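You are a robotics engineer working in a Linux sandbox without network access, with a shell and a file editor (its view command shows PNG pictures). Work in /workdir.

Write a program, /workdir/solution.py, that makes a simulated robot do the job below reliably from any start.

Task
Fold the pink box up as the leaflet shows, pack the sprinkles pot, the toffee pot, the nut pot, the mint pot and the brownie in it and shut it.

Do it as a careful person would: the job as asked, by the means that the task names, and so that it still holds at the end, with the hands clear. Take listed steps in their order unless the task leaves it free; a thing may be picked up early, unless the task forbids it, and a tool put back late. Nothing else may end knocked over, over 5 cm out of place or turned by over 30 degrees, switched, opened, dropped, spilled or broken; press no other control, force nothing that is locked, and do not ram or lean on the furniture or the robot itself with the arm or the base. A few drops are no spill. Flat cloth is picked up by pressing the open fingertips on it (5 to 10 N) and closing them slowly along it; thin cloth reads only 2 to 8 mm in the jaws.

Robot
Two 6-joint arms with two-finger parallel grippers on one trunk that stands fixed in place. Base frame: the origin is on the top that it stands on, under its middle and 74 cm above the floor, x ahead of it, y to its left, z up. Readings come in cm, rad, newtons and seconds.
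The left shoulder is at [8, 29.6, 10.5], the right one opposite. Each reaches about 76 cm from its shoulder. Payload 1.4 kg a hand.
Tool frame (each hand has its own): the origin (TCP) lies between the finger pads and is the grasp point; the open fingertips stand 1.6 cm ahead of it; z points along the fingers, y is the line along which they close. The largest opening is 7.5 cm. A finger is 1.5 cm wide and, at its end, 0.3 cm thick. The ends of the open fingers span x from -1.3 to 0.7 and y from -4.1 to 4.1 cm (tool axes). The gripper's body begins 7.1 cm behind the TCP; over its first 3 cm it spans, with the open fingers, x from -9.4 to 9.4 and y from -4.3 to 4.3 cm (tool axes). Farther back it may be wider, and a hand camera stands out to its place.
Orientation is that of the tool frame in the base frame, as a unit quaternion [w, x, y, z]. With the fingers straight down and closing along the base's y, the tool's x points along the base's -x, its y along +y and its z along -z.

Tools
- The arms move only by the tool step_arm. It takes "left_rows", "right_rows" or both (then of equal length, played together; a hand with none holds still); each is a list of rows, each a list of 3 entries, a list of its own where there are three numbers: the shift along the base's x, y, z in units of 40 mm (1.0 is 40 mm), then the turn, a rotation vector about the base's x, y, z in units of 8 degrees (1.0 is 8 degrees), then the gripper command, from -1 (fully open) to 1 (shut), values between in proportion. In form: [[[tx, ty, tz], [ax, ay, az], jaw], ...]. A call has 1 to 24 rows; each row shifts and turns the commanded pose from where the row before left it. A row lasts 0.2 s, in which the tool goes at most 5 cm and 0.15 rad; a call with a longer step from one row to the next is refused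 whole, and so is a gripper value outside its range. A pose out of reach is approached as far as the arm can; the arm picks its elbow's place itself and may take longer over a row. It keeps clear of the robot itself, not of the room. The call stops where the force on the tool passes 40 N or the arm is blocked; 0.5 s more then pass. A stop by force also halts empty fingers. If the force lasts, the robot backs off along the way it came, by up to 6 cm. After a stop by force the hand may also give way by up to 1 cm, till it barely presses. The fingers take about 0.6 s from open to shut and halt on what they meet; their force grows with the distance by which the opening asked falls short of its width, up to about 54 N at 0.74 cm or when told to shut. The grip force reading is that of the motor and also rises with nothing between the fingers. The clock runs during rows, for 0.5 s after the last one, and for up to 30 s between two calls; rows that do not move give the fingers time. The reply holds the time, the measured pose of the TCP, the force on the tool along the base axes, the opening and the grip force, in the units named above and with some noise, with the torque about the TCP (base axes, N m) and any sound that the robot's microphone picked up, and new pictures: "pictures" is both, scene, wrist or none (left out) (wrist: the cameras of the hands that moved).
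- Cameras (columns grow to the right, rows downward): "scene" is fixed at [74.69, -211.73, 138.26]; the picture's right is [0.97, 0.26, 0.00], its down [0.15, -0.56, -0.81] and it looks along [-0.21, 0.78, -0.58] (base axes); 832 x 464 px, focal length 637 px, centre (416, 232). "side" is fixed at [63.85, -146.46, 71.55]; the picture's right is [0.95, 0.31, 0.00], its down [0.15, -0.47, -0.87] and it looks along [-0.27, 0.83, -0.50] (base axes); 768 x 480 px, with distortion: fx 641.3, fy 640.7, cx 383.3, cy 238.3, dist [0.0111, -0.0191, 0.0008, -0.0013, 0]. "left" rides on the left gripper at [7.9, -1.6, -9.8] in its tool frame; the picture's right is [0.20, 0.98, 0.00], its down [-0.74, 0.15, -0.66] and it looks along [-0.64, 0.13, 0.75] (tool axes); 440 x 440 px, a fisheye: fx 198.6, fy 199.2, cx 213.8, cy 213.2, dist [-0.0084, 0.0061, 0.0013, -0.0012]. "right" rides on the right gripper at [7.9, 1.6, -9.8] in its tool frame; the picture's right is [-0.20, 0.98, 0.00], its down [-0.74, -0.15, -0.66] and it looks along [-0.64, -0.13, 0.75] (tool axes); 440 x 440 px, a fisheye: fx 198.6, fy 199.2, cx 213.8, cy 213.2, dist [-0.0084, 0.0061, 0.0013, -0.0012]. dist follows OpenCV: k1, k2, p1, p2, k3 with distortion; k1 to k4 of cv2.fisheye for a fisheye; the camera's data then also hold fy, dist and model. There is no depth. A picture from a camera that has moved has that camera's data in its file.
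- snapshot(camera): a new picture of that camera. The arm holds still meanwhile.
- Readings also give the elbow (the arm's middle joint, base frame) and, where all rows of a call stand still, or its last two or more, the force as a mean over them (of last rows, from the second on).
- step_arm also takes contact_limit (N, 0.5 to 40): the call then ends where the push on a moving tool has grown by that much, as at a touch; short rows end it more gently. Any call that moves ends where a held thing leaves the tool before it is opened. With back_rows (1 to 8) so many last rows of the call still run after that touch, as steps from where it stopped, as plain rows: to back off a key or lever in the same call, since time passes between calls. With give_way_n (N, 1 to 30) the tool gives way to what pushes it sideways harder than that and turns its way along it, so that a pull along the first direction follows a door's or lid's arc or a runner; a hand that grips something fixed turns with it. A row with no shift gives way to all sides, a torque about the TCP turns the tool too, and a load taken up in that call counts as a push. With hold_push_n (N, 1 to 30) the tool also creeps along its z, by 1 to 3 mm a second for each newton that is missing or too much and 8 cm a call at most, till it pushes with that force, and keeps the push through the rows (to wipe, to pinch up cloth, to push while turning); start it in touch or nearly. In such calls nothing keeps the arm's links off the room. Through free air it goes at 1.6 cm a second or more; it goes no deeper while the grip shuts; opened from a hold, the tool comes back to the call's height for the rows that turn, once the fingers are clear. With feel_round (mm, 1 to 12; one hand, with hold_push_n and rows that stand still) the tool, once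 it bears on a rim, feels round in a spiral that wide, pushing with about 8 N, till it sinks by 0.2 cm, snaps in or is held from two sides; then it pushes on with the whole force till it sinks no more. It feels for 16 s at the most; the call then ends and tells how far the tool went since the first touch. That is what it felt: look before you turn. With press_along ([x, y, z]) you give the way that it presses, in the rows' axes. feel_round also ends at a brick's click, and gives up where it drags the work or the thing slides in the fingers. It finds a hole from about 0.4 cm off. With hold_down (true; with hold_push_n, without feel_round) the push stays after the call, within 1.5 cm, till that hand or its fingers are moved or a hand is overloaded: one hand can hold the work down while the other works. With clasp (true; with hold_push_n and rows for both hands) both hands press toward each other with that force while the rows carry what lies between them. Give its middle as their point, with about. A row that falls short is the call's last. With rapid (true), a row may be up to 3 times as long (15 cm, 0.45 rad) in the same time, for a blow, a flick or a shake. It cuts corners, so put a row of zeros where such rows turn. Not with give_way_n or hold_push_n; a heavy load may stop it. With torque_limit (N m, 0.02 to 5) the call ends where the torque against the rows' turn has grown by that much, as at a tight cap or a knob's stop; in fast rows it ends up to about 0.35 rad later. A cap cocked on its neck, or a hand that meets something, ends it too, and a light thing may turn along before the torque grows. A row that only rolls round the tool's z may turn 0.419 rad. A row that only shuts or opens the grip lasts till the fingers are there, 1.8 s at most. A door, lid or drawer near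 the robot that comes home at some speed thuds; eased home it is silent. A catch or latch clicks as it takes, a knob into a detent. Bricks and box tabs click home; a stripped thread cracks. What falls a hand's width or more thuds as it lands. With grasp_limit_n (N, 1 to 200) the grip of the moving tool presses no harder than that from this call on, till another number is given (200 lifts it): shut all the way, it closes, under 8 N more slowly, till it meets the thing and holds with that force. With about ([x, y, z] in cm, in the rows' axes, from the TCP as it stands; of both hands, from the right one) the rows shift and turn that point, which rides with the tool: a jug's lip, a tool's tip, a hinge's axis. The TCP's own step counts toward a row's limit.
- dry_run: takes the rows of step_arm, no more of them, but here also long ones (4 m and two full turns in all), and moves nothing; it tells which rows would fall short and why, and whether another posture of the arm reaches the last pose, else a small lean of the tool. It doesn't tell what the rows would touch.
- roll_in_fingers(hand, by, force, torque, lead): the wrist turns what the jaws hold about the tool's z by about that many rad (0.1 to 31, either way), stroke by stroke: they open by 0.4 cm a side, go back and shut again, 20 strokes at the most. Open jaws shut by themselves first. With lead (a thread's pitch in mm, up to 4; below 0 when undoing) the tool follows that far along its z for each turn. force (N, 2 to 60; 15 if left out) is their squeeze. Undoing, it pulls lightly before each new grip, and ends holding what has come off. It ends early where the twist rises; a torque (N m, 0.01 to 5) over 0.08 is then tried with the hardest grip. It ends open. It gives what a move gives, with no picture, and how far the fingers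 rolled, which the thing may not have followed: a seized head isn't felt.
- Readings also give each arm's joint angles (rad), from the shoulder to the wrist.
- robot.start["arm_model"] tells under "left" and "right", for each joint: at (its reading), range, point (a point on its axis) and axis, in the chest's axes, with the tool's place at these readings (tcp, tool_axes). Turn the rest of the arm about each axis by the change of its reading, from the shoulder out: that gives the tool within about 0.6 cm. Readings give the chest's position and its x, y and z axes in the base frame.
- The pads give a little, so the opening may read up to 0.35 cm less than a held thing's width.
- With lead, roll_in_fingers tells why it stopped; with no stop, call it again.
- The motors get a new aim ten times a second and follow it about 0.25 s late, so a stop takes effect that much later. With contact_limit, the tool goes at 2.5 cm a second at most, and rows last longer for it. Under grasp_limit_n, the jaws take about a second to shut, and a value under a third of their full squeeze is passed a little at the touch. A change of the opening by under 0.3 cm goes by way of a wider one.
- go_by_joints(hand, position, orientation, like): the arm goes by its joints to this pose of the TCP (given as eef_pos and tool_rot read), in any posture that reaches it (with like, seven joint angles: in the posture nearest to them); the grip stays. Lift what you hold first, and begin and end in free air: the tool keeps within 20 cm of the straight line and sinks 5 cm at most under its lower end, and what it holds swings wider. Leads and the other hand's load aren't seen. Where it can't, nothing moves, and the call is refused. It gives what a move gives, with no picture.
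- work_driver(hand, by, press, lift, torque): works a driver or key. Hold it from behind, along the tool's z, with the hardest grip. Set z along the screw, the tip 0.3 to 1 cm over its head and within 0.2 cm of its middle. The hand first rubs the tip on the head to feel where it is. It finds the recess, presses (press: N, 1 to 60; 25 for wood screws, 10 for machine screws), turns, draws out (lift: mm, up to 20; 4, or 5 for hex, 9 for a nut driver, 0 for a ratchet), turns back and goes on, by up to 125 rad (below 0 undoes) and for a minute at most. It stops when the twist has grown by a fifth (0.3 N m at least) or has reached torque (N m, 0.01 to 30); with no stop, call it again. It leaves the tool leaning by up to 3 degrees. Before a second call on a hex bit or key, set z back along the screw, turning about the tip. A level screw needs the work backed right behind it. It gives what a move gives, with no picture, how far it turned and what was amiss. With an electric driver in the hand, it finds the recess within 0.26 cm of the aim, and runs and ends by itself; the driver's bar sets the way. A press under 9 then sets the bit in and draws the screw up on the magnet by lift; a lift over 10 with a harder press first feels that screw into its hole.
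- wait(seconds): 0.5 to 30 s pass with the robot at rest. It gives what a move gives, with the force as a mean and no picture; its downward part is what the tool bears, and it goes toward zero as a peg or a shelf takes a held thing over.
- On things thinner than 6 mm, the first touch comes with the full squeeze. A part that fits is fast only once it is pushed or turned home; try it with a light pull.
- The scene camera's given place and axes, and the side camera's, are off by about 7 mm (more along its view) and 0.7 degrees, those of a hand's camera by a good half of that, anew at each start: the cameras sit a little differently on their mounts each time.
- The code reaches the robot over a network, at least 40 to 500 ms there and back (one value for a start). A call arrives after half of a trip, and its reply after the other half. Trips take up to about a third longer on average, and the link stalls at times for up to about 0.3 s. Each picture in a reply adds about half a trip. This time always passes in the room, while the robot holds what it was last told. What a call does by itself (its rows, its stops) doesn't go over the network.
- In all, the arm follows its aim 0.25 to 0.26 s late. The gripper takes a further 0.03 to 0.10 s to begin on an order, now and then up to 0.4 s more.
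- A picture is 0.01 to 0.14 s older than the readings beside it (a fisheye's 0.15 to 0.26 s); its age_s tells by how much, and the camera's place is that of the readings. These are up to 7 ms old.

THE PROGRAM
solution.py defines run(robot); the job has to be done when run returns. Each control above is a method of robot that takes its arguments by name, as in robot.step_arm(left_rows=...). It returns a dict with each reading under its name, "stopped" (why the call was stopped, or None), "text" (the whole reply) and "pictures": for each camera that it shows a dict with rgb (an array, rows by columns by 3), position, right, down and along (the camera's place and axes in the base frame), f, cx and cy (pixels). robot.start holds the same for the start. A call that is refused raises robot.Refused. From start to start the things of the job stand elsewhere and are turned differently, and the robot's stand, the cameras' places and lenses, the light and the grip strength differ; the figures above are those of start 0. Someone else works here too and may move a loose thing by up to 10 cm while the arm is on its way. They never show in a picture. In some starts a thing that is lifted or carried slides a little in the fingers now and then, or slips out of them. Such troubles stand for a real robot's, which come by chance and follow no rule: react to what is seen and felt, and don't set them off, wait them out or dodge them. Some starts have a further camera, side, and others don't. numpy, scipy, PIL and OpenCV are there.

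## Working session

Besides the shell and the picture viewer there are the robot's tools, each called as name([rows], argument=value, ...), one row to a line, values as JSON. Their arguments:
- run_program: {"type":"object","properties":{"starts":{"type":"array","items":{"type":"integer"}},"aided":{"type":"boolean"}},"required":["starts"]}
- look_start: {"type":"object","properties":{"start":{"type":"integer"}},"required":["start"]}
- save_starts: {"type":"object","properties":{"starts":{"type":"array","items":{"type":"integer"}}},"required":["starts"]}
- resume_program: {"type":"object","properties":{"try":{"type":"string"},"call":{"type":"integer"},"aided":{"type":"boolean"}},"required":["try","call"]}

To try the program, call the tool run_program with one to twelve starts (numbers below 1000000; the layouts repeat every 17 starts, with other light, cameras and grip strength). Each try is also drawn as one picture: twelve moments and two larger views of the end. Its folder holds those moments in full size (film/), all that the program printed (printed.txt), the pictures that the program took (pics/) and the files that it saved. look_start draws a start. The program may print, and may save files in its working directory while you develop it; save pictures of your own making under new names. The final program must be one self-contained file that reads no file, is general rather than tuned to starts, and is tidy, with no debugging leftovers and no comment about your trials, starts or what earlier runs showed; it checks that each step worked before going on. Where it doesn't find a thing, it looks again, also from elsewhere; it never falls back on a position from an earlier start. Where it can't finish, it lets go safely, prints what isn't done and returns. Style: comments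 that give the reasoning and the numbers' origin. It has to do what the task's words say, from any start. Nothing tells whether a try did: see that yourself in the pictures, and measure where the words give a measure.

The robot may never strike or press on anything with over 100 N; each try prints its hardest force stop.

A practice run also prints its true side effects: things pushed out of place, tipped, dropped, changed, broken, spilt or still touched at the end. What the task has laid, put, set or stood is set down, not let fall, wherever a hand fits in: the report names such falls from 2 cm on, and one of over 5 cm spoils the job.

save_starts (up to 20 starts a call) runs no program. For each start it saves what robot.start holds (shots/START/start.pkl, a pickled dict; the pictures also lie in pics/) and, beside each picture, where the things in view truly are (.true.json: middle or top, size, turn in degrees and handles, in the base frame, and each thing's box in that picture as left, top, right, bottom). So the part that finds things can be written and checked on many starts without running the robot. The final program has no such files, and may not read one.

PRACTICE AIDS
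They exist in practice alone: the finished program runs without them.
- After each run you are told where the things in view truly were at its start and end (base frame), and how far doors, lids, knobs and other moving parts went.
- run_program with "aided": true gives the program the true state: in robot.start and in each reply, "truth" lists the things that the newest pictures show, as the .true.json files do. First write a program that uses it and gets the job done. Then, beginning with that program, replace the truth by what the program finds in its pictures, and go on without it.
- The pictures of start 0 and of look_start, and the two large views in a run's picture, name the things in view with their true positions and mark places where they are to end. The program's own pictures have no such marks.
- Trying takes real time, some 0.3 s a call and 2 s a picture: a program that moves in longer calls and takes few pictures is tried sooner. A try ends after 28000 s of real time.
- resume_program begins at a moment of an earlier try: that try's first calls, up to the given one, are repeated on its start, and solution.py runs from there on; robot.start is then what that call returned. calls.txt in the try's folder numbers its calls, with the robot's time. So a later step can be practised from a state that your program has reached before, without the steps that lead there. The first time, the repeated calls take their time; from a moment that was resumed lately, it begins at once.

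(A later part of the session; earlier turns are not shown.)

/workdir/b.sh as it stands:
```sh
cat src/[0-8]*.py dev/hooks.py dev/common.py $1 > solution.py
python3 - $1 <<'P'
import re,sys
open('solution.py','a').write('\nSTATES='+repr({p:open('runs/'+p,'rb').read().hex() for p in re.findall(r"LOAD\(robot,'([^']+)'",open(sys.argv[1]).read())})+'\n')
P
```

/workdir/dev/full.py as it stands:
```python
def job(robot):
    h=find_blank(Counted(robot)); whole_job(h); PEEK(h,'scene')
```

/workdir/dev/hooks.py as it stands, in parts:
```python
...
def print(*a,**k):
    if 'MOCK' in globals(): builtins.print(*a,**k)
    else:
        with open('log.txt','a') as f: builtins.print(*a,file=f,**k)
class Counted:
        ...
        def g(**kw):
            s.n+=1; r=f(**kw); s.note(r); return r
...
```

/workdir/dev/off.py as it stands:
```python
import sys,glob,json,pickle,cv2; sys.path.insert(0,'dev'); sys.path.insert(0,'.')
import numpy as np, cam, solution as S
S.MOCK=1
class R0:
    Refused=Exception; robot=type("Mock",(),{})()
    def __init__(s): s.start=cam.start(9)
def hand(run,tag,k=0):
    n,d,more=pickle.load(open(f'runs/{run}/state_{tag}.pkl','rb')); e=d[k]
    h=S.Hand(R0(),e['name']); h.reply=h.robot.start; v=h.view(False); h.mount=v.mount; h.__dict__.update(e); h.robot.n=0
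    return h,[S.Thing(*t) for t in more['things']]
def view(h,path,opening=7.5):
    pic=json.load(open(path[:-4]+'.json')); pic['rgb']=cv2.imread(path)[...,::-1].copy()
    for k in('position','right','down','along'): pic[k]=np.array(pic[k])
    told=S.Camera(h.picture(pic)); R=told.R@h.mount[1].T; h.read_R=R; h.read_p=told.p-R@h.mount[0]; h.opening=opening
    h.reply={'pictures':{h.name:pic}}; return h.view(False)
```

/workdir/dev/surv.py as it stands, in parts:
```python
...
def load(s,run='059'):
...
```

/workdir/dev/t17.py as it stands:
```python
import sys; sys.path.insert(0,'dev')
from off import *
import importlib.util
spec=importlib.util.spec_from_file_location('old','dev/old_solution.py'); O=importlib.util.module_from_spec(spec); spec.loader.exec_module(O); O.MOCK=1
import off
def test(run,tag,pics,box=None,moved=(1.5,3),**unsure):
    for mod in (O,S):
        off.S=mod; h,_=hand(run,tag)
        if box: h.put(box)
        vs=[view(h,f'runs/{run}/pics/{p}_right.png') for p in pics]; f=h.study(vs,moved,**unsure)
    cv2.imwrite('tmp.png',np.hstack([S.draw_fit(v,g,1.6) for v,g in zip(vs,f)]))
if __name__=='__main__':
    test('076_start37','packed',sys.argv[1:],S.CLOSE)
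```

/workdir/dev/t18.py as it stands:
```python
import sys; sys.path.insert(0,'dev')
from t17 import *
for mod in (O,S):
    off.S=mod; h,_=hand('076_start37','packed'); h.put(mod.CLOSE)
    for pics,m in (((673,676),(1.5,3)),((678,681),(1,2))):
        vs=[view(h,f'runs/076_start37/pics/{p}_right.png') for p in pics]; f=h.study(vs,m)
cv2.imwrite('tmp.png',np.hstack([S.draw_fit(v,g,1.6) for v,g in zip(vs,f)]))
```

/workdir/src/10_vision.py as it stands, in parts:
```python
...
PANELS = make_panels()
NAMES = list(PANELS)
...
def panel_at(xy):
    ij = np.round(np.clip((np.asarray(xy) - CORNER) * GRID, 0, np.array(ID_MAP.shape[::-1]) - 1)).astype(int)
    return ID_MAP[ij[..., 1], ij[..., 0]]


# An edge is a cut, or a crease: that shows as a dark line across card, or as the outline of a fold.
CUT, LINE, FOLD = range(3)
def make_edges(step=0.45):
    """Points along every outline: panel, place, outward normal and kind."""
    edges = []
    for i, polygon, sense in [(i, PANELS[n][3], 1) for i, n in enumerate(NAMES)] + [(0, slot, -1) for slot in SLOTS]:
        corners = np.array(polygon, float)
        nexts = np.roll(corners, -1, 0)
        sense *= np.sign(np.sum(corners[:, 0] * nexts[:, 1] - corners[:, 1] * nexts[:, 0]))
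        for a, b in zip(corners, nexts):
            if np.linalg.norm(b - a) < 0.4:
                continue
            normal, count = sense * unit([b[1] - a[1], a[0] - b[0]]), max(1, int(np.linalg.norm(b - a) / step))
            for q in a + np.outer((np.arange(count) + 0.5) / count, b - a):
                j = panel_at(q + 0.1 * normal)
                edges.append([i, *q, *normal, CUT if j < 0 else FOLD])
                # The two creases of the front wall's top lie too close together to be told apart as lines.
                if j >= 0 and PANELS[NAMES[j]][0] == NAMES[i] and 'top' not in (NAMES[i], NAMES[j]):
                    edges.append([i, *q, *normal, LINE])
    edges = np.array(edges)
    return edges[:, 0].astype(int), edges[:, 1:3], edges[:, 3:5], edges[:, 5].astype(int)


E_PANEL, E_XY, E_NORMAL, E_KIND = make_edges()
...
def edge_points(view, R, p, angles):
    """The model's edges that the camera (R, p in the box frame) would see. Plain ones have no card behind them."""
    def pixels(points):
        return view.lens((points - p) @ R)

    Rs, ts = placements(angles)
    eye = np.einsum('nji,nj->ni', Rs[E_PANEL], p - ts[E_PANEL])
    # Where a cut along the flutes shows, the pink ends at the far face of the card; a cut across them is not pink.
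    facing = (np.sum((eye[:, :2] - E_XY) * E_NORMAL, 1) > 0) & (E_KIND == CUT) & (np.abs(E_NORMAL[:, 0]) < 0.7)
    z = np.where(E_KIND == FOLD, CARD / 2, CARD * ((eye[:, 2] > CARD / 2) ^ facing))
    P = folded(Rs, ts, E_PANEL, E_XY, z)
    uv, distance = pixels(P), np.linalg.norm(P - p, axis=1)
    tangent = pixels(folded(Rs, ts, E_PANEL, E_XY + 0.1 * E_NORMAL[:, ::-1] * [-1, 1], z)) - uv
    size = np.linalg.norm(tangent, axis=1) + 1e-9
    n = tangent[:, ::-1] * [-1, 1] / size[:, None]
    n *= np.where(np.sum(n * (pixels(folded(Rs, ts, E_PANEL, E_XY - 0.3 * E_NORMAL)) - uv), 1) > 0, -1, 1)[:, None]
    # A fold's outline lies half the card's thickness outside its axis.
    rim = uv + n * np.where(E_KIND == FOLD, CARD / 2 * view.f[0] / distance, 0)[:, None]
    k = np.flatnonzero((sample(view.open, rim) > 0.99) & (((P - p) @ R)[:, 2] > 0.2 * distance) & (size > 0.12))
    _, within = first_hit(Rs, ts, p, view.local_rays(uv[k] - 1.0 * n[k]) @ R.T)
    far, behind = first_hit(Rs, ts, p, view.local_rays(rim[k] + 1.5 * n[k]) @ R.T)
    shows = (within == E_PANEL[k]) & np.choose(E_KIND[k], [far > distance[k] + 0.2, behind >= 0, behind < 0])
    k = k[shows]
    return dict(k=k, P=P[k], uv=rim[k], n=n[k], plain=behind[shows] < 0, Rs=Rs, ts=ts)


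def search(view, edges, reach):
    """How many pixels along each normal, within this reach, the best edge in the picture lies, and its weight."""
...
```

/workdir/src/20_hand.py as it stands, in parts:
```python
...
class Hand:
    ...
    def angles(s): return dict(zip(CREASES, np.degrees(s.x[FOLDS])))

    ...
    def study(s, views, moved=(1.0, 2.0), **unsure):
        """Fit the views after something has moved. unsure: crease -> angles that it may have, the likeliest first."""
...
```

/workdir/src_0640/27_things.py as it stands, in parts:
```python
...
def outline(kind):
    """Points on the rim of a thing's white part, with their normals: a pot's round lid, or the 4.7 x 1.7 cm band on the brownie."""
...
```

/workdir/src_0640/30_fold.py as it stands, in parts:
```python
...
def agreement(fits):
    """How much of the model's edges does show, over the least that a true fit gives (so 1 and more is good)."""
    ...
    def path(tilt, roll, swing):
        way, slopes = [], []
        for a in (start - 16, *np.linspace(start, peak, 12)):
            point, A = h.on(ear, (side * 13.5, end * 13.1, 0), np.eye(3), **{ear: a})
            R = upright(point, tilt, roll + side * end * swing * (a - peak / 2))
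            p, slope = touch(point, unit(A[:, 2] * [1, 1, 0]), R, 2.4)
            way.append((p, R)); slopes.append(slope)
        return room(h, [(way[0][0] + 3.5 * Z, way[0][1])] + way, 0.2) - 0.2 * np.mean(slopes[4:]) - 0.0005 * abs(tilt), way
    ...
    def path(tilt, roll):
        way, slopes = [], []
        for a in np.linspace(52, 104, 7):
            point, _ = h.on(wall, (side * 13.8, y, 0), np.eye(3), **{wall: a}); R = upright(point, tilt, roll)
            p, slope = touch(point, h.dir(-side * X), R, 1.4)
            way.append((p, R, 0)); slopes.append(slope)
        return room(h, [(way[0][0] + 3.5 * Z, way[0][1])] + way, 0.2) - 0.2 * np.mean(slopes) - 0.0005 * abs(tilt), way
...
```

View /workdir/tmp.png

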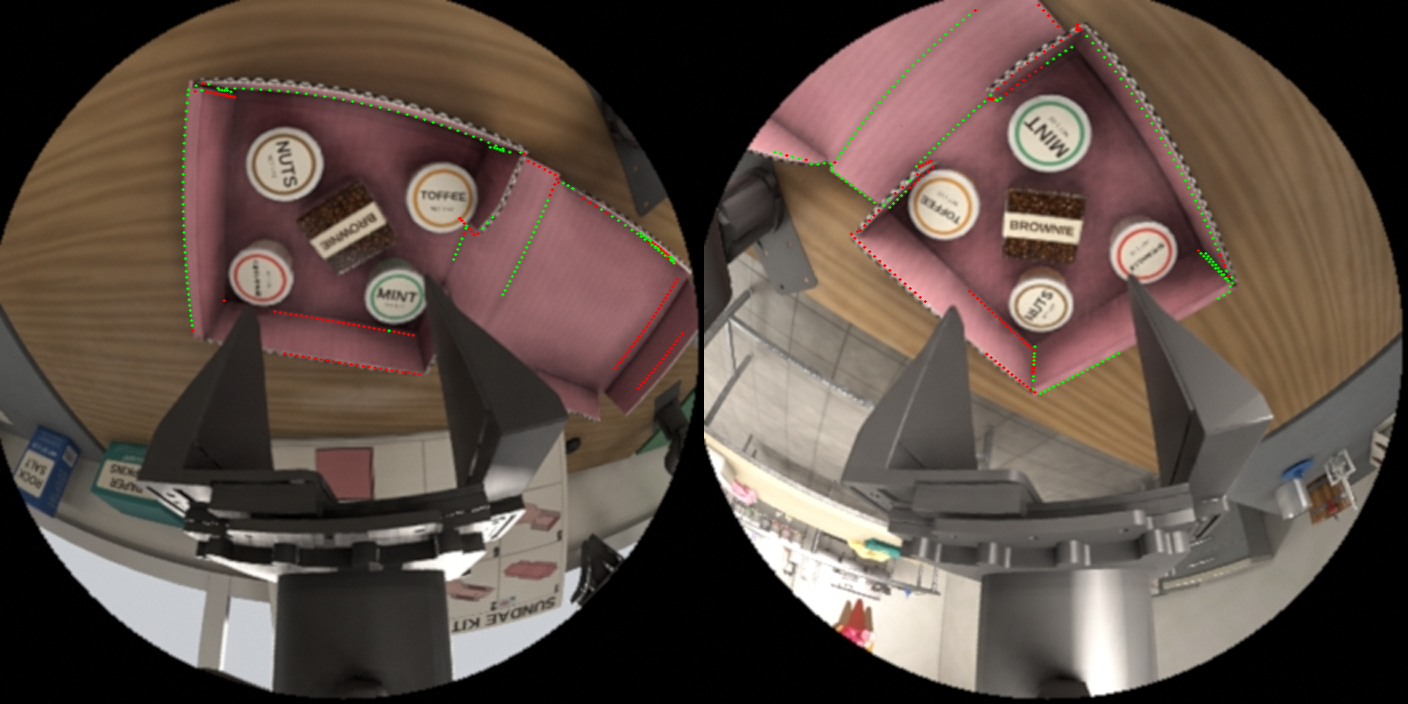

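```bash
cd /workdir && cat > dev/t19.py <<'EOF'
import sys,os,io,contextlib; sys.path.insert(0,'dev')
from t17 import *
for n in (34,38,41,44,46):
    run=f'076_start{n}'; pics=sorted(glob.glob(f'runs/{run}/pics/*_right.json')); pos=np.array([json.load(open(p))['position'] for p in pics])
    for tag in ('sides','ears','tray','far','edges','packed','close'):
        if not os.path.exists(f'runs/{run}/state_{tag}.pkl'): continue
        out=[]
        for mod in (O,S):
            off.S=mod; h,_=hand(run,tag); d=np.linalg.norm(pos-(h.read_p+h.read_R@h.mount[0]),axis=1); i=d.argmin()
            if d[i]>0.3: out.append('nopic'); continue
            vs=[view(h,p[:-5]+'.png') for p in pics[i-1:i+1]]; x=h.x.copy()
            with contextlib.redirect_stdout(io.StringIO()): f=h.study(vs,(1.5,3),**({'flap':(h.angles['flap'],),'wingL':(h.angles['wingL'],),'wingR':(h.angles['wingR'],)} if tag=='edges' else {}))
            out.append(f"A={mod.agreement(f):.2f} "+' '.join(f"{g['hit'][g['plain']].sum()}/{g['plain'].sum()}+{g['hit'][~g['plain']].sum()}/{(~g['plain']).sum()}" for g in f)+f" d={(h.x-x)[15:17].round(1)}"+(' %.0f %.0f %.0f'%tuple(h.angles[k] for k in('flap','wingL','wingR')) if tag=='edges' else ''))
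        print(n,tag,' || '.join(out))
EOF
python3 dev/t19.py; for n in 34 38 41 44 46; do grep -B1 "saved edges" runs/076_start$n/log.txt | head -1| sed 's/.*T://'; done
```

```text
34 sides A=1.79 143/174+232/292 134/165+229/283 d=[-0.  0.] || A=1.78 143/175+232/290 133/164+227/283 d=[-0.  0.]
34 ears A=1.73 141/149+152/247 151/160+175/305 d=[-0.  0.] || A=1.73 142/150+153/246 153/163+170/302 d=[0. 0.]
34 tray A=1.77 61/79+172/256 16/21+102/181 d=[-0.  0.] || A=1.63 99/119+151/253 36/45+97/180 d=[0.1 0.1]
34 far A=1.78 108/141+218/256 124/138+165/249 d=[ 0. -0.] || A=1.68 149/192+217/255 197/220+162/251 d=[-0.  0.]
34 edges A=1.80 12/34+200/257 22/34+150/279 d=[-0. -0.] 96 89 101 || A=1.27 122/175+98/212 141/161+51/239 d=[ 0.4 -0.3] 92 94 103
34 packed A=1.46 18/20+110/228 21/25+71/214 d=[-0. -0.] || A=1.45 55/64+114/226 60/74+71/206 d=[0.  0.1]
34 close A=1.94 33/33+118/200 25/27+151/250 d=[-0.  0.] || A=1.74 109/119+121/197 45/52+144/246 d=[-0. -0.]
38 sides A=1.81 150/182+225/297 147/163+220/272 d=[-0.  0.] || A=1.81 150/183+225/295 147/163+220/272 d=[-0.  0.]
38 ears A=1.77 122/147+184/245 162/163+168/281 d=[-0.  0.] || A=1.77 124/150+185/245 163/167+171/278 d=[-0.  0.]
38 tray A=1.77 65/82+171/259 17/19+97/178 d=[0. 0.] || A=1.69 100/122+166/257 40/44+96/178 d=[0.1 0. ]
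38 far A=1.87 110/141+220/257 115/140+225/252 d=[ 0. -0.] || A=1.66 144/192+221/256 190/214+156/250 d=[0.  0.1]
38 edges A=1.73 35/58+174/223 46/53+124/253 d=[-0. -0.] 91 93 94 || A=1.56 114/160+177/220 151/171+118/247 d=[0.  0.1] 91 93 95
38 packed A=1.49 16/18+111/217 18/19+56/186 d=[-0.  0.] || A=1.55 54/58+115/218 54/60+65/186 d=[0.1 0. ]
38 close A=1.77 31/37+111/200 20/26+134/230 d=[-0.  0.] || A=1.71 88/103+116/196 46/51+135/230 d=[-0.  0.]
41 sides A=1.74 124/155+217/316 130/156+218/283 d=[0. 0.] || A=1.74 124/156+217/314 130/156+219/282 d=[0. 0.]
41 ears A=1.73 137/148+161/255 155/165+177/311 d=[-0.  0.] || A=1.72 139/150+161/254 158/169+176/308 d=[-0.  0.]
41 tray A=1.56 44/84+148/244 18/21+115/192 d=[-0.1 -0.1] || A=1.52 82/124+145/242 41/47+106/193 d=[ 0. -0.]
41 far A=1.71 110/141+201/255 117/139+162/254 d=[0. 0.] || A=1.70 168/190+172/258 201/219+171/254 d=[-0.2 -0.2]
41 edges A=1.83 15/31+202/261 14/20+116/253 d=[ 0.  -0.2] 95 95 104 || A=1.29 106/166+110/180 80/151+172/268 d=[ 0.3 -0. ] 98 105 94
41 packed A=1.53 18/21+127/227 14/19+74/220 d=[-0.  0.] || A=1.53 47/56+126/225 54/63+78/215 d=[0. 0.]
41 close A=1.65 25/41+133/216 22/27+121/248 d=[0.1 0.1] || A=1.60 102/126+126/208 49/53+118/241 d=[ 0.1 -0. ]
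44 sides A=1.77 151/180+235/294 136/167+210/280 d=[-0.  0.] || A=1.76 149/181+235/292 137/168+212/279 d=[-0.  0.]
44 ears A=1.72 159/174+171/270 117/148+201/264 d=[0. 0.] || A=1.72 160/177+173/267 119/151+200/264 d=[0. 0.]
44 tray A=1.60 60/79+155/260 15/19+75/170 d=[-0.  0.] || A=1.59 102/118+134/258 37/42+86/173 d=[0.  0.1]
44 far A=1.70 111/143+208/256 116/141+165/269 d=[ 0. -0.] || A=1.67 150/195+213/256 168/190+164/266 d=[-0.2 -0. ]
44 edges A=1.64 30/56+185/251 57/66+129/292 d=[-0.  0.] 94 87 98 || A=1.33 111/179+153/246 108/141+130/314 d=[ 0.1 -0. ] 93 91 96
44 packed A=1.58 12/20+133/218 8/19+86/199 d=[-0.  0.] || A=1.12 48/68+82/213 38/68+57/199 d=[ 0.2 -0.5]
44 close A=1.68 28/42+157/258 24/27+118/250 d=[0. 0.] || A=1.64 65/81+151/256 45/52+123/250 d=[0. 0.]
46 sides A=1.81 151/170+226/294 125/147+204/287 d=[-0.  0.] || A=1.81 151/171+226/292 125/147+204/287 d=[-0.  0.]
46 ears A=1.58 136/150+134/258 129/163+171/293 d=[-0.1 -0.1] || A=1.56 137/152+130/257 130/166+172/290 d=[-0.1 -0.1]
46 tray A=1.59 54/79+149/248 16/18+89/184 d=[-0.  0.] || A=1.57 87/119+152/249 41/43+87/183 d=[ 0. -0.]
46 far A=1.86 110/141+218/252 113/139+226/258 d=[ 0. -0.] || A=1.72 141/188+222/253 170/186+173/259 d=[0.  0.1]
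46 edges A=1.93 36/58+193/237 29/47+169/222 d=[ 0. -0.] 88 93 99 || A=1.63 95/134+184/233 152/174+120/194 d=[-0.2  0.1] 89 93 97
46 packed A=1.47 18/18+87/221 14/19+87/197 d=[0. 0.] || A=1.43 51/59+83/219 58/67+82/195 d=[0.2 0.1]
46 close A=1.75 18/26+136/229 49/55+124/226 d=[-0.1 -0.2] || A=1.63 43/58+127/219 117/132+112/190 d=[-0.  -0.2]
 BOX[51.0,-63.8,0.2] 46 tilt0 back=14 earBL=94 earBR=88 flap=90 lid=-2 sideL=89 wingL=86 wingR=92
 BOX[51.3,-64.1,0.2] 48 tilt0 back=14 earBL=92 earBR=88 flap=85 sideL=89 wingL=88 wingR=89
 BOX[49.6,-63.7,0.2] 47 tilt0 back=14 earBL=95 earBR=91 flap=90 lid=-2 sideL=89 wingL=90 wingR=93
 BOX[51.5,-65.3,0.2] 39 tilt0 back=13 earBL=94 earBR=94 flap=88 lid=-2 sideL=89 wingL=90 wingR=91
 BOX[50.1,-64.0,0.2] 47 tilt0 back=14 earBL=94 earBR=91 flap=83 lid=-2 sideL=89 wingL=89 wingR=92
```

```bash
cd /workdir && cat > dev/t20.py <<'EOF'
import sys,os,io,contextlib,collections; sys.path.insert(0,'dev')
from t17 import *
res=collections.defaultdict(list)
for n in (34,38,41,42,43,44,45,46,47):
    run=f'076_start{n}'; pics=sorted(glob.glob(f'runs/{run}/pics/*_right.json')); pos=np.array([json.load(open(p))['position'] for p in pics])
    for tag in ('tray','far','edges','packed','close'):
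        if not os.path.exists(f'runs/{run}/state_{tag}.pkl'): continue
        off.S=O; h,_=hand(run,tag); d=np.linalg.norm(pos-(h.read_p+h.read_R@h.mount[0]),axis=1); i=d.argmin()
        if d[i]>0.3: continue
        vs=[view(h,p[:-5]+'.png') for p in pics[i-1:i+1]]
        with contextlib.redirect_stdout(io.StringIO()): fs=h.study(vs,(.5,1))
        for v,f in zip(vs,fs):
            e=S.edge_points(v,f['R'],f['p'],f['angles']); dd,w=S.search(v,e,5.5); dist=np.linalg.norm(e['P']-f['p'],axis=1)
            key=np.array([S.NAMES[S.E_PANEL[k]]+'/'+S.NAMES[S.panel_at(S.E_XY[k]+.1*S.E_NORMAL[k])] if S.E_KIND[k]==S.FOLD else '' for k in e['k']])
            for q in set(key)-{''}:
                m=(key==q)&(w>0)
                if m.sum()>5: res[q,tag].append(np.median((dd*dist/v.f[0])[m]))
for k in sorted(res): print(k,np.round(res[k],2))
EOF
python3 dev/t20.py
```

```text
(np.str_('base/sideL'), 'close') [ 0.22 -0.19]
(np.str_('base/sideL'), 'edges') [-0.19 -0.3 ]
(np.str_('base/sideL'), 'far') [-0.24]
(np.str_('base/sideR'), 'edges') [ 0.44  0.45  0.44  0.46 -0.09]
(np.str_('base/sideR'), 'far') [ 0.06  0.21 -0.17  0.25]
(np.str_('earBL/sideL'), 'close') [-0.09  0.13 -0.14]
(np.str_('earBL/sideL'), 'edges') [-0.08 -0.06 -0.08  0.33  0.35 -0.03 -0.06  0.35  0.28]
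(np.str_('earBL/sideL'), 'far') [ 0.24  0.23  0.25  0.24  0.23  0.28 -0.01  0.25  0.24]
(np.str_('earBR/sideR'), 'edges') [0.26 0.28 0.34 0.27 0.28 0.38 0.07 0.28 0.3 ]
(np.str_('earBR/sideR'), 'far') [ 0.12  0.16 -0.03  0.22  0.21  0.13  0.15  0.2   0.24]
(np.str_('earFL/sideL'), 'close') [ 0.01  0.2  -0.28]
(np.str_('earFL/sideL'), 'edges') [-0.36 -0.25 -0.22  0.3   0.28 -0.21 -0.38  0.37  0.33]
(np.str_('earFL/sideL'), 'far') [ 0.24  0.35  0.41  0.39  0.41  0.39 -0.33  0.42  0.3 ]
(np.str_('earFR/sideR'), 'edges') [ 0.42  0.4   0.43  0.56  0.43  0.36 -0.07  0.47  0.46]
(np.str_('earFR/sideR'), 'far') [-0.11  0.22 -0.25  0.36  0.25  0.15  0.34  0.33]
(np.str_('flap/lid'), 'edges') [-0.43 -0.49  0.02 -0.46 -0.13 -0.23 -0.09]
(np.str_('inner/top'), 'edges') [0.28 0.32 0.23 0.37 0.38 0.34 0.33 0.32 0.33]
(np.str_('lid/flap'), 'edges') [0.12 0.15]
(np.str_('lid/wingL'), 'close') [-0.28  0.29 -0.19  0.03]
(np.str_('lid/wingL'), 'edges') [-0.38  0.2 ]
(np.str_('sideL/earBL'), 'close') [-0.34]
(np.str_('sideR/base'), 'edges') [-0.15]
(np.str_('sideR/base'), 'far') [-0.16]
(np.str_('sideR/earBR'), 'packed') [-0.28 -0.03 -0.08  0.13]
(np.str_('sideR/earFR'), 'far') [-0.09]
(np.str_('top/front'), 'close') [ 0.01  0.01 -0.05  0.04  0.    0.04 -0.08 -0.02 -0.03  0.02 -0.05  0.03  0.04 -0.01  0.07 -0.01  0.01 -0.03]
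(np.str_('top/front'), 'edges') [ 0.1   0.03  0.04  0.09  0.02 -0.03  0.14  0.14  0.15  0.14  0.17  0.02  0.01  0.04  0.17  0.1   0.07  0.08]
(np.str_('top/front'), 'far') [ 0.04  0.05  0.04  0.04  0.04  0.03  0.11  0.07  0.15  0.14  0.13  0.23 -0.06 -0.07  0.06  0.09  0.1   0.08]
(np.str_('top/front'), 'packed') [-0.01 -0.02 -0.04 -0.12 -0.02 -0.09  0.01 -0.04  0.   -0.    0.52  0.45 -0.03 -0.03 -0.06 -0.01 -0.1   0.06]
(np.str_('top/front'), 'tray') [ 0.04  0.03  0.02  0.04  0.03  0.09  0.05  0.02  0.07  0.01 -0.09 -0.06  0.06  0.01  0.04  0.06  0.03 -0.01]
(np.str_('wingL/lid'), 'close') [-0.03 -0.18 -0.26 -0.07 -0.43]
(np.str_('wingL/lid'), 'edges') [ 0.04 -0.14 -0.34 -0.09]
(np.str_('wingR/lid'), 'edges') [-0.45  0.04 -0.39 -0.18 -0.41 -0.1   0.02]
```

```bash
cd /workdir && python3 - <<'EOF'
import sys; sys.path.insert(0,'dev'); from ed import sub
sub('src/10_vision.py',("""                j = panel_at(q + 0.1 * normal)
                edges.append([i, *q, *normal, CUT if j < 0 else FOLD])
                # The two creases of the front wall's top lie too close together to be told apart as lines.
                if j >= 0 and PANELS[NAMES[j]][0] == NAMES[i] and 'top' not in (NAMES[i], NAMES[j]):
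                    edges.append([i, *q, *normal, LINE])
""","""                j = panel_at(q + 0.1 * normal)
                if j < 0:
                    edges.append([i, *q, *normal, CUT])
                elif {NAMES[i], NAMES[j]} == {'front', 'top'}:
                    edges.append([i, *q, *normal, FOLD])
                # The two creases of the front wall's top lie too close together to be told apart as lines.
                elif PANELS[NAMES[j]][0] == NAMES[i] != 'top':
                    edges.append([i, *q, *normal, LINE])
"""),("# An edge is a cut, or a crease: that shows as a dark line across card, or as the outline of a fold.",
"# An edge is a cut, a crease that shows as a dark line, or the fold that is the finished front wall's outline."),
("[far > distance[k] + 0.2, behind >= 0, behind < 0]","[far > distance[k] + 0.2, True, behind < 0]"),
("plain=behind[shows] < 0,","plain=(behind[shows] < 0) & (E_KIND[k] != LINE),"))
EOF
sh b.sh dev/full.py; python3 dev/t19.py | grep -v -E "sides|ears"; python3 dev/t18.py
```

```text
34 tray A=1.77 61/79+172/256 16/21+102/181 d=[-0.  0.] || A=1.67 98/116+150/254 38/43+99/181 d=[0.1 0.1]
34 far A=1.78 108/141+218/256 124/138+165/249 d=[ 0. -0.] || A=1.77 139/172+217/256 157/169+165/249 d=[-0.  0.]
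34 edges A=1.80 12/34+200/257 22/34+150/279 d=[-0. -0.] 96 89 101 || A=1.79 38/59+201/258 55/64+149/282 d=[-0.1  0. ] 96 90 101
34 packed A=1.46 18/20+110/228 21/25+71/214 d=[-0. -0.] || A=1.52 54/58+111/226 57/62+72/212 d=[0.  0.1]
34 close A=1.94 33/33+118/200 25/27+151/250 d=[-0.  0.] || A=1.79 69/70+107/216 46/47+148/248 d=[-0. -0.]
38 tray A=1.77 65/82+171/259 17/19+97/178 d=[0. 0.] || A=1.72 100/119+165/257 40/41+96/179 d=[0.1 0. ]
38 far A=1.87 110/141+220/257 115/140+225/252 d=[ 0. -0.] || A=1.83 141/172+217/257 145/170+223/252 d=[-0.  0.]
38 edges A=1.73 35/58+174/223 46/53+124/253 d=[-0. -0.] 91 93 94 || A=1.66 61/85+174/224 68/79+114/250 d=[-0.1  0.1] 91 93 95
38 packed A=1.49 16/18+111/217 18/19+56/186 d=[-0.  0.] || A=1.60 53/55+118/219 54/55+61/186 d=[0.1 0.1]
38 close A=1.77 31/37+111/200 20/26+134/230 d=[-0.  0.] || A=1.77 62/69+114/200 45/48+135/232 d=[-0.  0.]
41 tray A=1.56 44/84+148/244 18/21+115/192 d=[-0.1 -0.1] || A=1.55 83/121+140/245 43/44+105/194 d=[ 0. -0.]
41 far A=1.71 110/141+201/255 117/139+162/254 d=[0. 0.] || A=1.69 139/172+203/255 144/169+161/254 d=[-0.  0.]
41 edges A=1.83 15/31+202/261 14/20+116/253 d=[ 0.  -0.2] 95 95 104 || A=1.78 40/57+202/261 42/49+116/252 d=[-0.  -0.1] 95 95 104
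41 packed A=1.53 18/21+127/227 14/19+74/220 d=[-0.  0.] || A=1.56 44/48+120/228 51/57+82/218 d=[0. 0.]
41 close A=1.65 25/41+133/216 22/27+121/248 d=[0.1 0.1] || A=1.68 58/77+135/208 47/48+121/244 d=[ 0. -0.]
44 tray A=1.60 60/79+155/260 15/19+75/170 d=[-0.  0.] || A=1.59 100/116+131/259 37/40+85/174 d=[0.  0.1]
44 far A=1.70 111/143+208/256 116/141+165/269 d=[ 0. -0.] || A=1.68 143/173+207/258 145/171+161/269 d=[-0.1  0.1]
44 edges A=1.64 30/56+185/251 57/66+129/292 d=[-0.  0.] 94 87 98 || A=1.63 43/66+178/253 92/102+130/292 d=[-0.   0.1] 94 87 98
44 packed A=1.58 12/20+133/218 8/19+86/199 d=[-0.  0.] || A=1.22 43/58+97/219 38/59+59/208 d=[ 0.2 -0.5]
44 close A=1.68 28/42+157/258 24/27+118/250 d=[0. 0.] || A=1.67 63/76+156/257 45/48+114/251 d=[0. 0.]
46 tray A=1.59 54/79+149/248 16/18+89/184 d=[-0.  0.] || A=1.60 88/116+149/250 40/40+88/183 d=[ 0. -0.]
46 far A=1.86 110/141+218/252 113/139+226/258 d=[ 0. -0.] || A=1.85 138/169+219/253 142/167+230/258 d=[-0.1  0. ]
46 edges A=1.93 36/58+193/237 29/47+169/222 d=[ 0. -0.] 88 93 99 || A=1.87 58/82+188/236 65/81+170/219 d=[-0.1  0.1] 88 93 99
46 packed A=1.47 18/18+87/221 14/19+87/197 d=[0. 0.] || A=1.48 50/55+83/221 53/56+81/199 d=[0.1 0.1]
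46 close A=1.75 18/26+136/229 49/55+124/226 d=[-0.1 -0.2] || A=1.67 43/45+125/224 82/93+112/223 d=[-0.  -0.2]
#0    fit r 14/32+148/250 16/46+90/244 A=1.3 box[ 32.4 -36.7] 33.3  | T: 
#0    fit r 15/24+98/222 2/16+51/208 A=1.1 box[ 31.1 -34.8] 32.4  | T: 
#0    fit r 30/47+147/250 55/82+74/251 A=1.3 box[ 32.4 -36.7] 33.3  | T: 
#0    fit r 37/63+97/214 36/42+125/237 A=1.5 box[ 32.5 -36.8] 32.9  | T: 
```

```bash
cd /workdir && grep -E "saved|stock |  fit|peek" runs/076_start44/log.txt | sed -n '/saved edges/,$p' | cut -c1-250; grep -n "move_thing" runs/076_start45/log.txt | awk -F'F\\[' '{split($2,a,"]"); n=split(a[1],f," "); if (f[n]+0>8 || f[n]+0<-12) print substr($0,1,170)}' | head
```

```text
=== saved edges at call 538
#544    fit r 15/19+117/194 6/20+128/222 A=1.8 box[ 49.8 -66.1] 38.2  | T: BOX[51.5,-65.3,0.2] 39 tilt0 earBL=94 earBR=94 earFL=90 earFR=90 front=90 inner=100 sideL=89 sideR=89 top=79
#627    fit r 13/20+139/218 8/19+86/198 A=1.6 box[ 49.8 -66.1] 38.7  | T: BOX[51.5,-65.3,0.2] 39 tilt0 earBL=94 earBR=88 earFL=90 earFR=90 front=90 inner=100 sideL=89 sideR=89 top=79
   stock [('brownie', array([ 0.32, -0.05]), np.float32(0.97)), ('pot', array([ 4.07, -4.6 ]), np.float32(0.95)), ('pot', array([-3.16, -4.62]), np.float32(0.94)), ('pot', array([-3.43,  4.73]), np.float32(0.94)), ('pot', array([4.63, 5.88]), np.floa
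=== saved packed at call 627
#639    fit r 26/34+145/249 34/55+108/257 A=1.5 box[ 31.5 -35.6] 32.8  | T: BOX[32.9,-35.6,0.2] 34 tilt0 back=11 earBL=94 earBR=88 earFL=90 front=90 inner=100 sideL=89 sideR=89 top=79
#644    fit r 27/41+155/259 24/27+112/251 A=1.6 box[ 31.6 -35.7] 32.0  | T: BOX[32.9,-35.6,0.2] 34 tilt0 earBL=94 earBR=88 earFL=90 earFR=90 front=90 inner=100 sideL=89 sideR=89 top=79
   stock [('pot', array([-3.85,  4.86]), np.float32(0.98)), ('pot', array([-3.25, -4.58]), np.float32(0.98)), ('brownie', array([0.08, 0.26]), np.float32(0.98)), ('pot', array([ 4.02, -4.16]), np.float32(0.98)), ('pot', array([4.54, 6.03]), np.float3
=== saved close at call 644
#653    fit l 14/24+82/175 38/45+134/246 34/38+87/135 A=1.7 box[32.9 35.9] 148.5  | T: BOX[32.9,-35.6,0.2] 34 tilt0 back=11 earBL=94 earBR=88 earFL=90 flap=88 lid=-2 sideL=89 wingL=90 wingR=91
#656    fit r 1/2+67/73 A=1.7 box[ 31.7 -35.6] 32.7  | T: BOX[32.9,-35.6,0.2] 34 tilt0 earFL=90 earFR=90 flap=88 front=90 inner=100 lid=-2 sideL=89 top=79 wingR=91
#662    peek BOX[32.9,-35.6,0.2] 34 tilt0 earFL=90 earFR=90 flap=88 front=90 inner=101 sideL=89 sideR=89 top=79 wingR=91
#668    peek BOX[32.9,-35.6,0.2] 34 tilt0 earFL=90 earFR=90 flap=88 front=90 inner=101 lid=22 top=79 wingL=90 wingR=91
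#674    peek BOX[33.0,-35.8,0.2] 33 tilt0 earFL=90 earFR=90 flap=88 front=90 inner=100 lid=21 top=79 wingL=90 wingR=91
#683    peek BOX[33.0,-35.8,0.2] 33 tilt0 earFL=90 earFR=90 flap=104 front=90 inner=100 lid=76 sideR=89 top=79 wingR=91
#689    peek BOX[33.0,-35.8,0.2] 33 tilt0 back=90 earBR=92 flap=92 front=90 inner=100 lid=88 sideR=89 top=79 wingR=91
#697    fit r 2/5+63/181 1/3+80/147 A=1.5 box[ 31.9 -36.1] 31.8 lid=90~1.7 back=93~2.2 | T: BOX[33.0,-35.8,0.2] 33 tilt0 flap=89 front=90 inner=100 lid=46 sideL=89 sideR=89 top=79 wingL=90 wingR=91
#698    peek BOX[33.0,-35.8,0.2] 33 tilt0 flap=89 front=90 inner=100 lid=46 sideL=89 sideR=89 top=79 wingL=90 wingR=91
685:#623r move_thing:1337 t=1183 box[17.32  0.25  3.89] err[-0.4   0.22  0.82] r[ 0.2  1.1 -0.4] F[ 1. -3. 14.] o=6.82/6.80 g=0.0  
686:#624r move_thing:1337 t=1184 box[17.34  0.2   3.41] err[-0.67  0.21  1.81] r[ 0.3  1.9 -1.9] F[-1.  1. 28.] o=6.82/6.80 g=0.0  
693:#630r move_thing:1344 t=1194 box[ 3.67 -4.06  4.28] err[-0.11  0.02  0.98] r[ 0.1  0.1 -0.1] F[-0.  1.  9.] o=4.49/0.00 g=14.9  
694:#631r move_thing:1347 t=1195 box[ 3.52 -4.08  4.24] err[-0.26  0.02  0.92] r[-0.3  0.3 -0.4] F[ 1. -2. 12.] o=5.58/5.60 g=0.0  
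```

```bash
cd /workdir && for n in 34 38 40 41 42 43 44 45 46 47; do echo -n "$n: "; sed -n '/saved close/,$p' runs/076_start$n/log.txt | grep -E "^#[0-9]+l shut:" | python3 -c "
import sys,re,numpy as np
print([ (l.split()[1][5:],int(np.linalg.norm([float(x) for x in re.search(r'F\[(.*?)\]',l)[1].split()]))) for l in sys.stdin][3:-2])" | tr -d "'(), " | sed 's/14[0-9][0-9]/ /g'; done; cat runs/076_start*/log.txt | grep -E "move_thing:13(37|44)" | python3 -c "
import sys,re,numpy as np
F=np.array([[float(x) for x in re.search(r'F\[(.*?)\]',l)[1].split()] for l in sys.stdin if l.startswith('#')]); print(len(F),np.percentile(F[:,2],[50,90,97,99]),np.sort(F[:,2])[-25:])"
```

```text
34: [ 2 2 4 6 5 5 6 5 7 6 5 3 7 7 3 4]
38: [ 1 2 4 5 5 5 7 5 6 6 3 3 4 2 5 7]
40: [ 2 6 6 9 15]
41: [ 2 5 6 5 7 6 7 9 7 6 2 5 1 4 2]
42: [ 2 4 5 5 5 6 5 8 6 6 4 3 3 3 2]
43: [ 2 5 5 6 5 8 5 9 6 2 7 4 2 2 4]
44: [ 2 5 5 5 4 5 6 9 8 8 2 3 2 3 3]
45: [ 2 3 2 5 6 6 6 6 8 7 7 5 6 7 2 3 2]
46: [ 3 5 5 5 6 8 6 8 9 5 5 6 4 1 3]
47: [ 2 5 6 7 5 4 5 9 6 5 6 6 2 6 2]
905 [ 1.    2.    5.88 16.96] [ 6.  7.  8.  8.  8.  9. 10. 10. 12. 12. 13. 14. 14. 16. 16. 17. 17. 19.
 21. 21. 21. 22. 25. 28. 30.]
```

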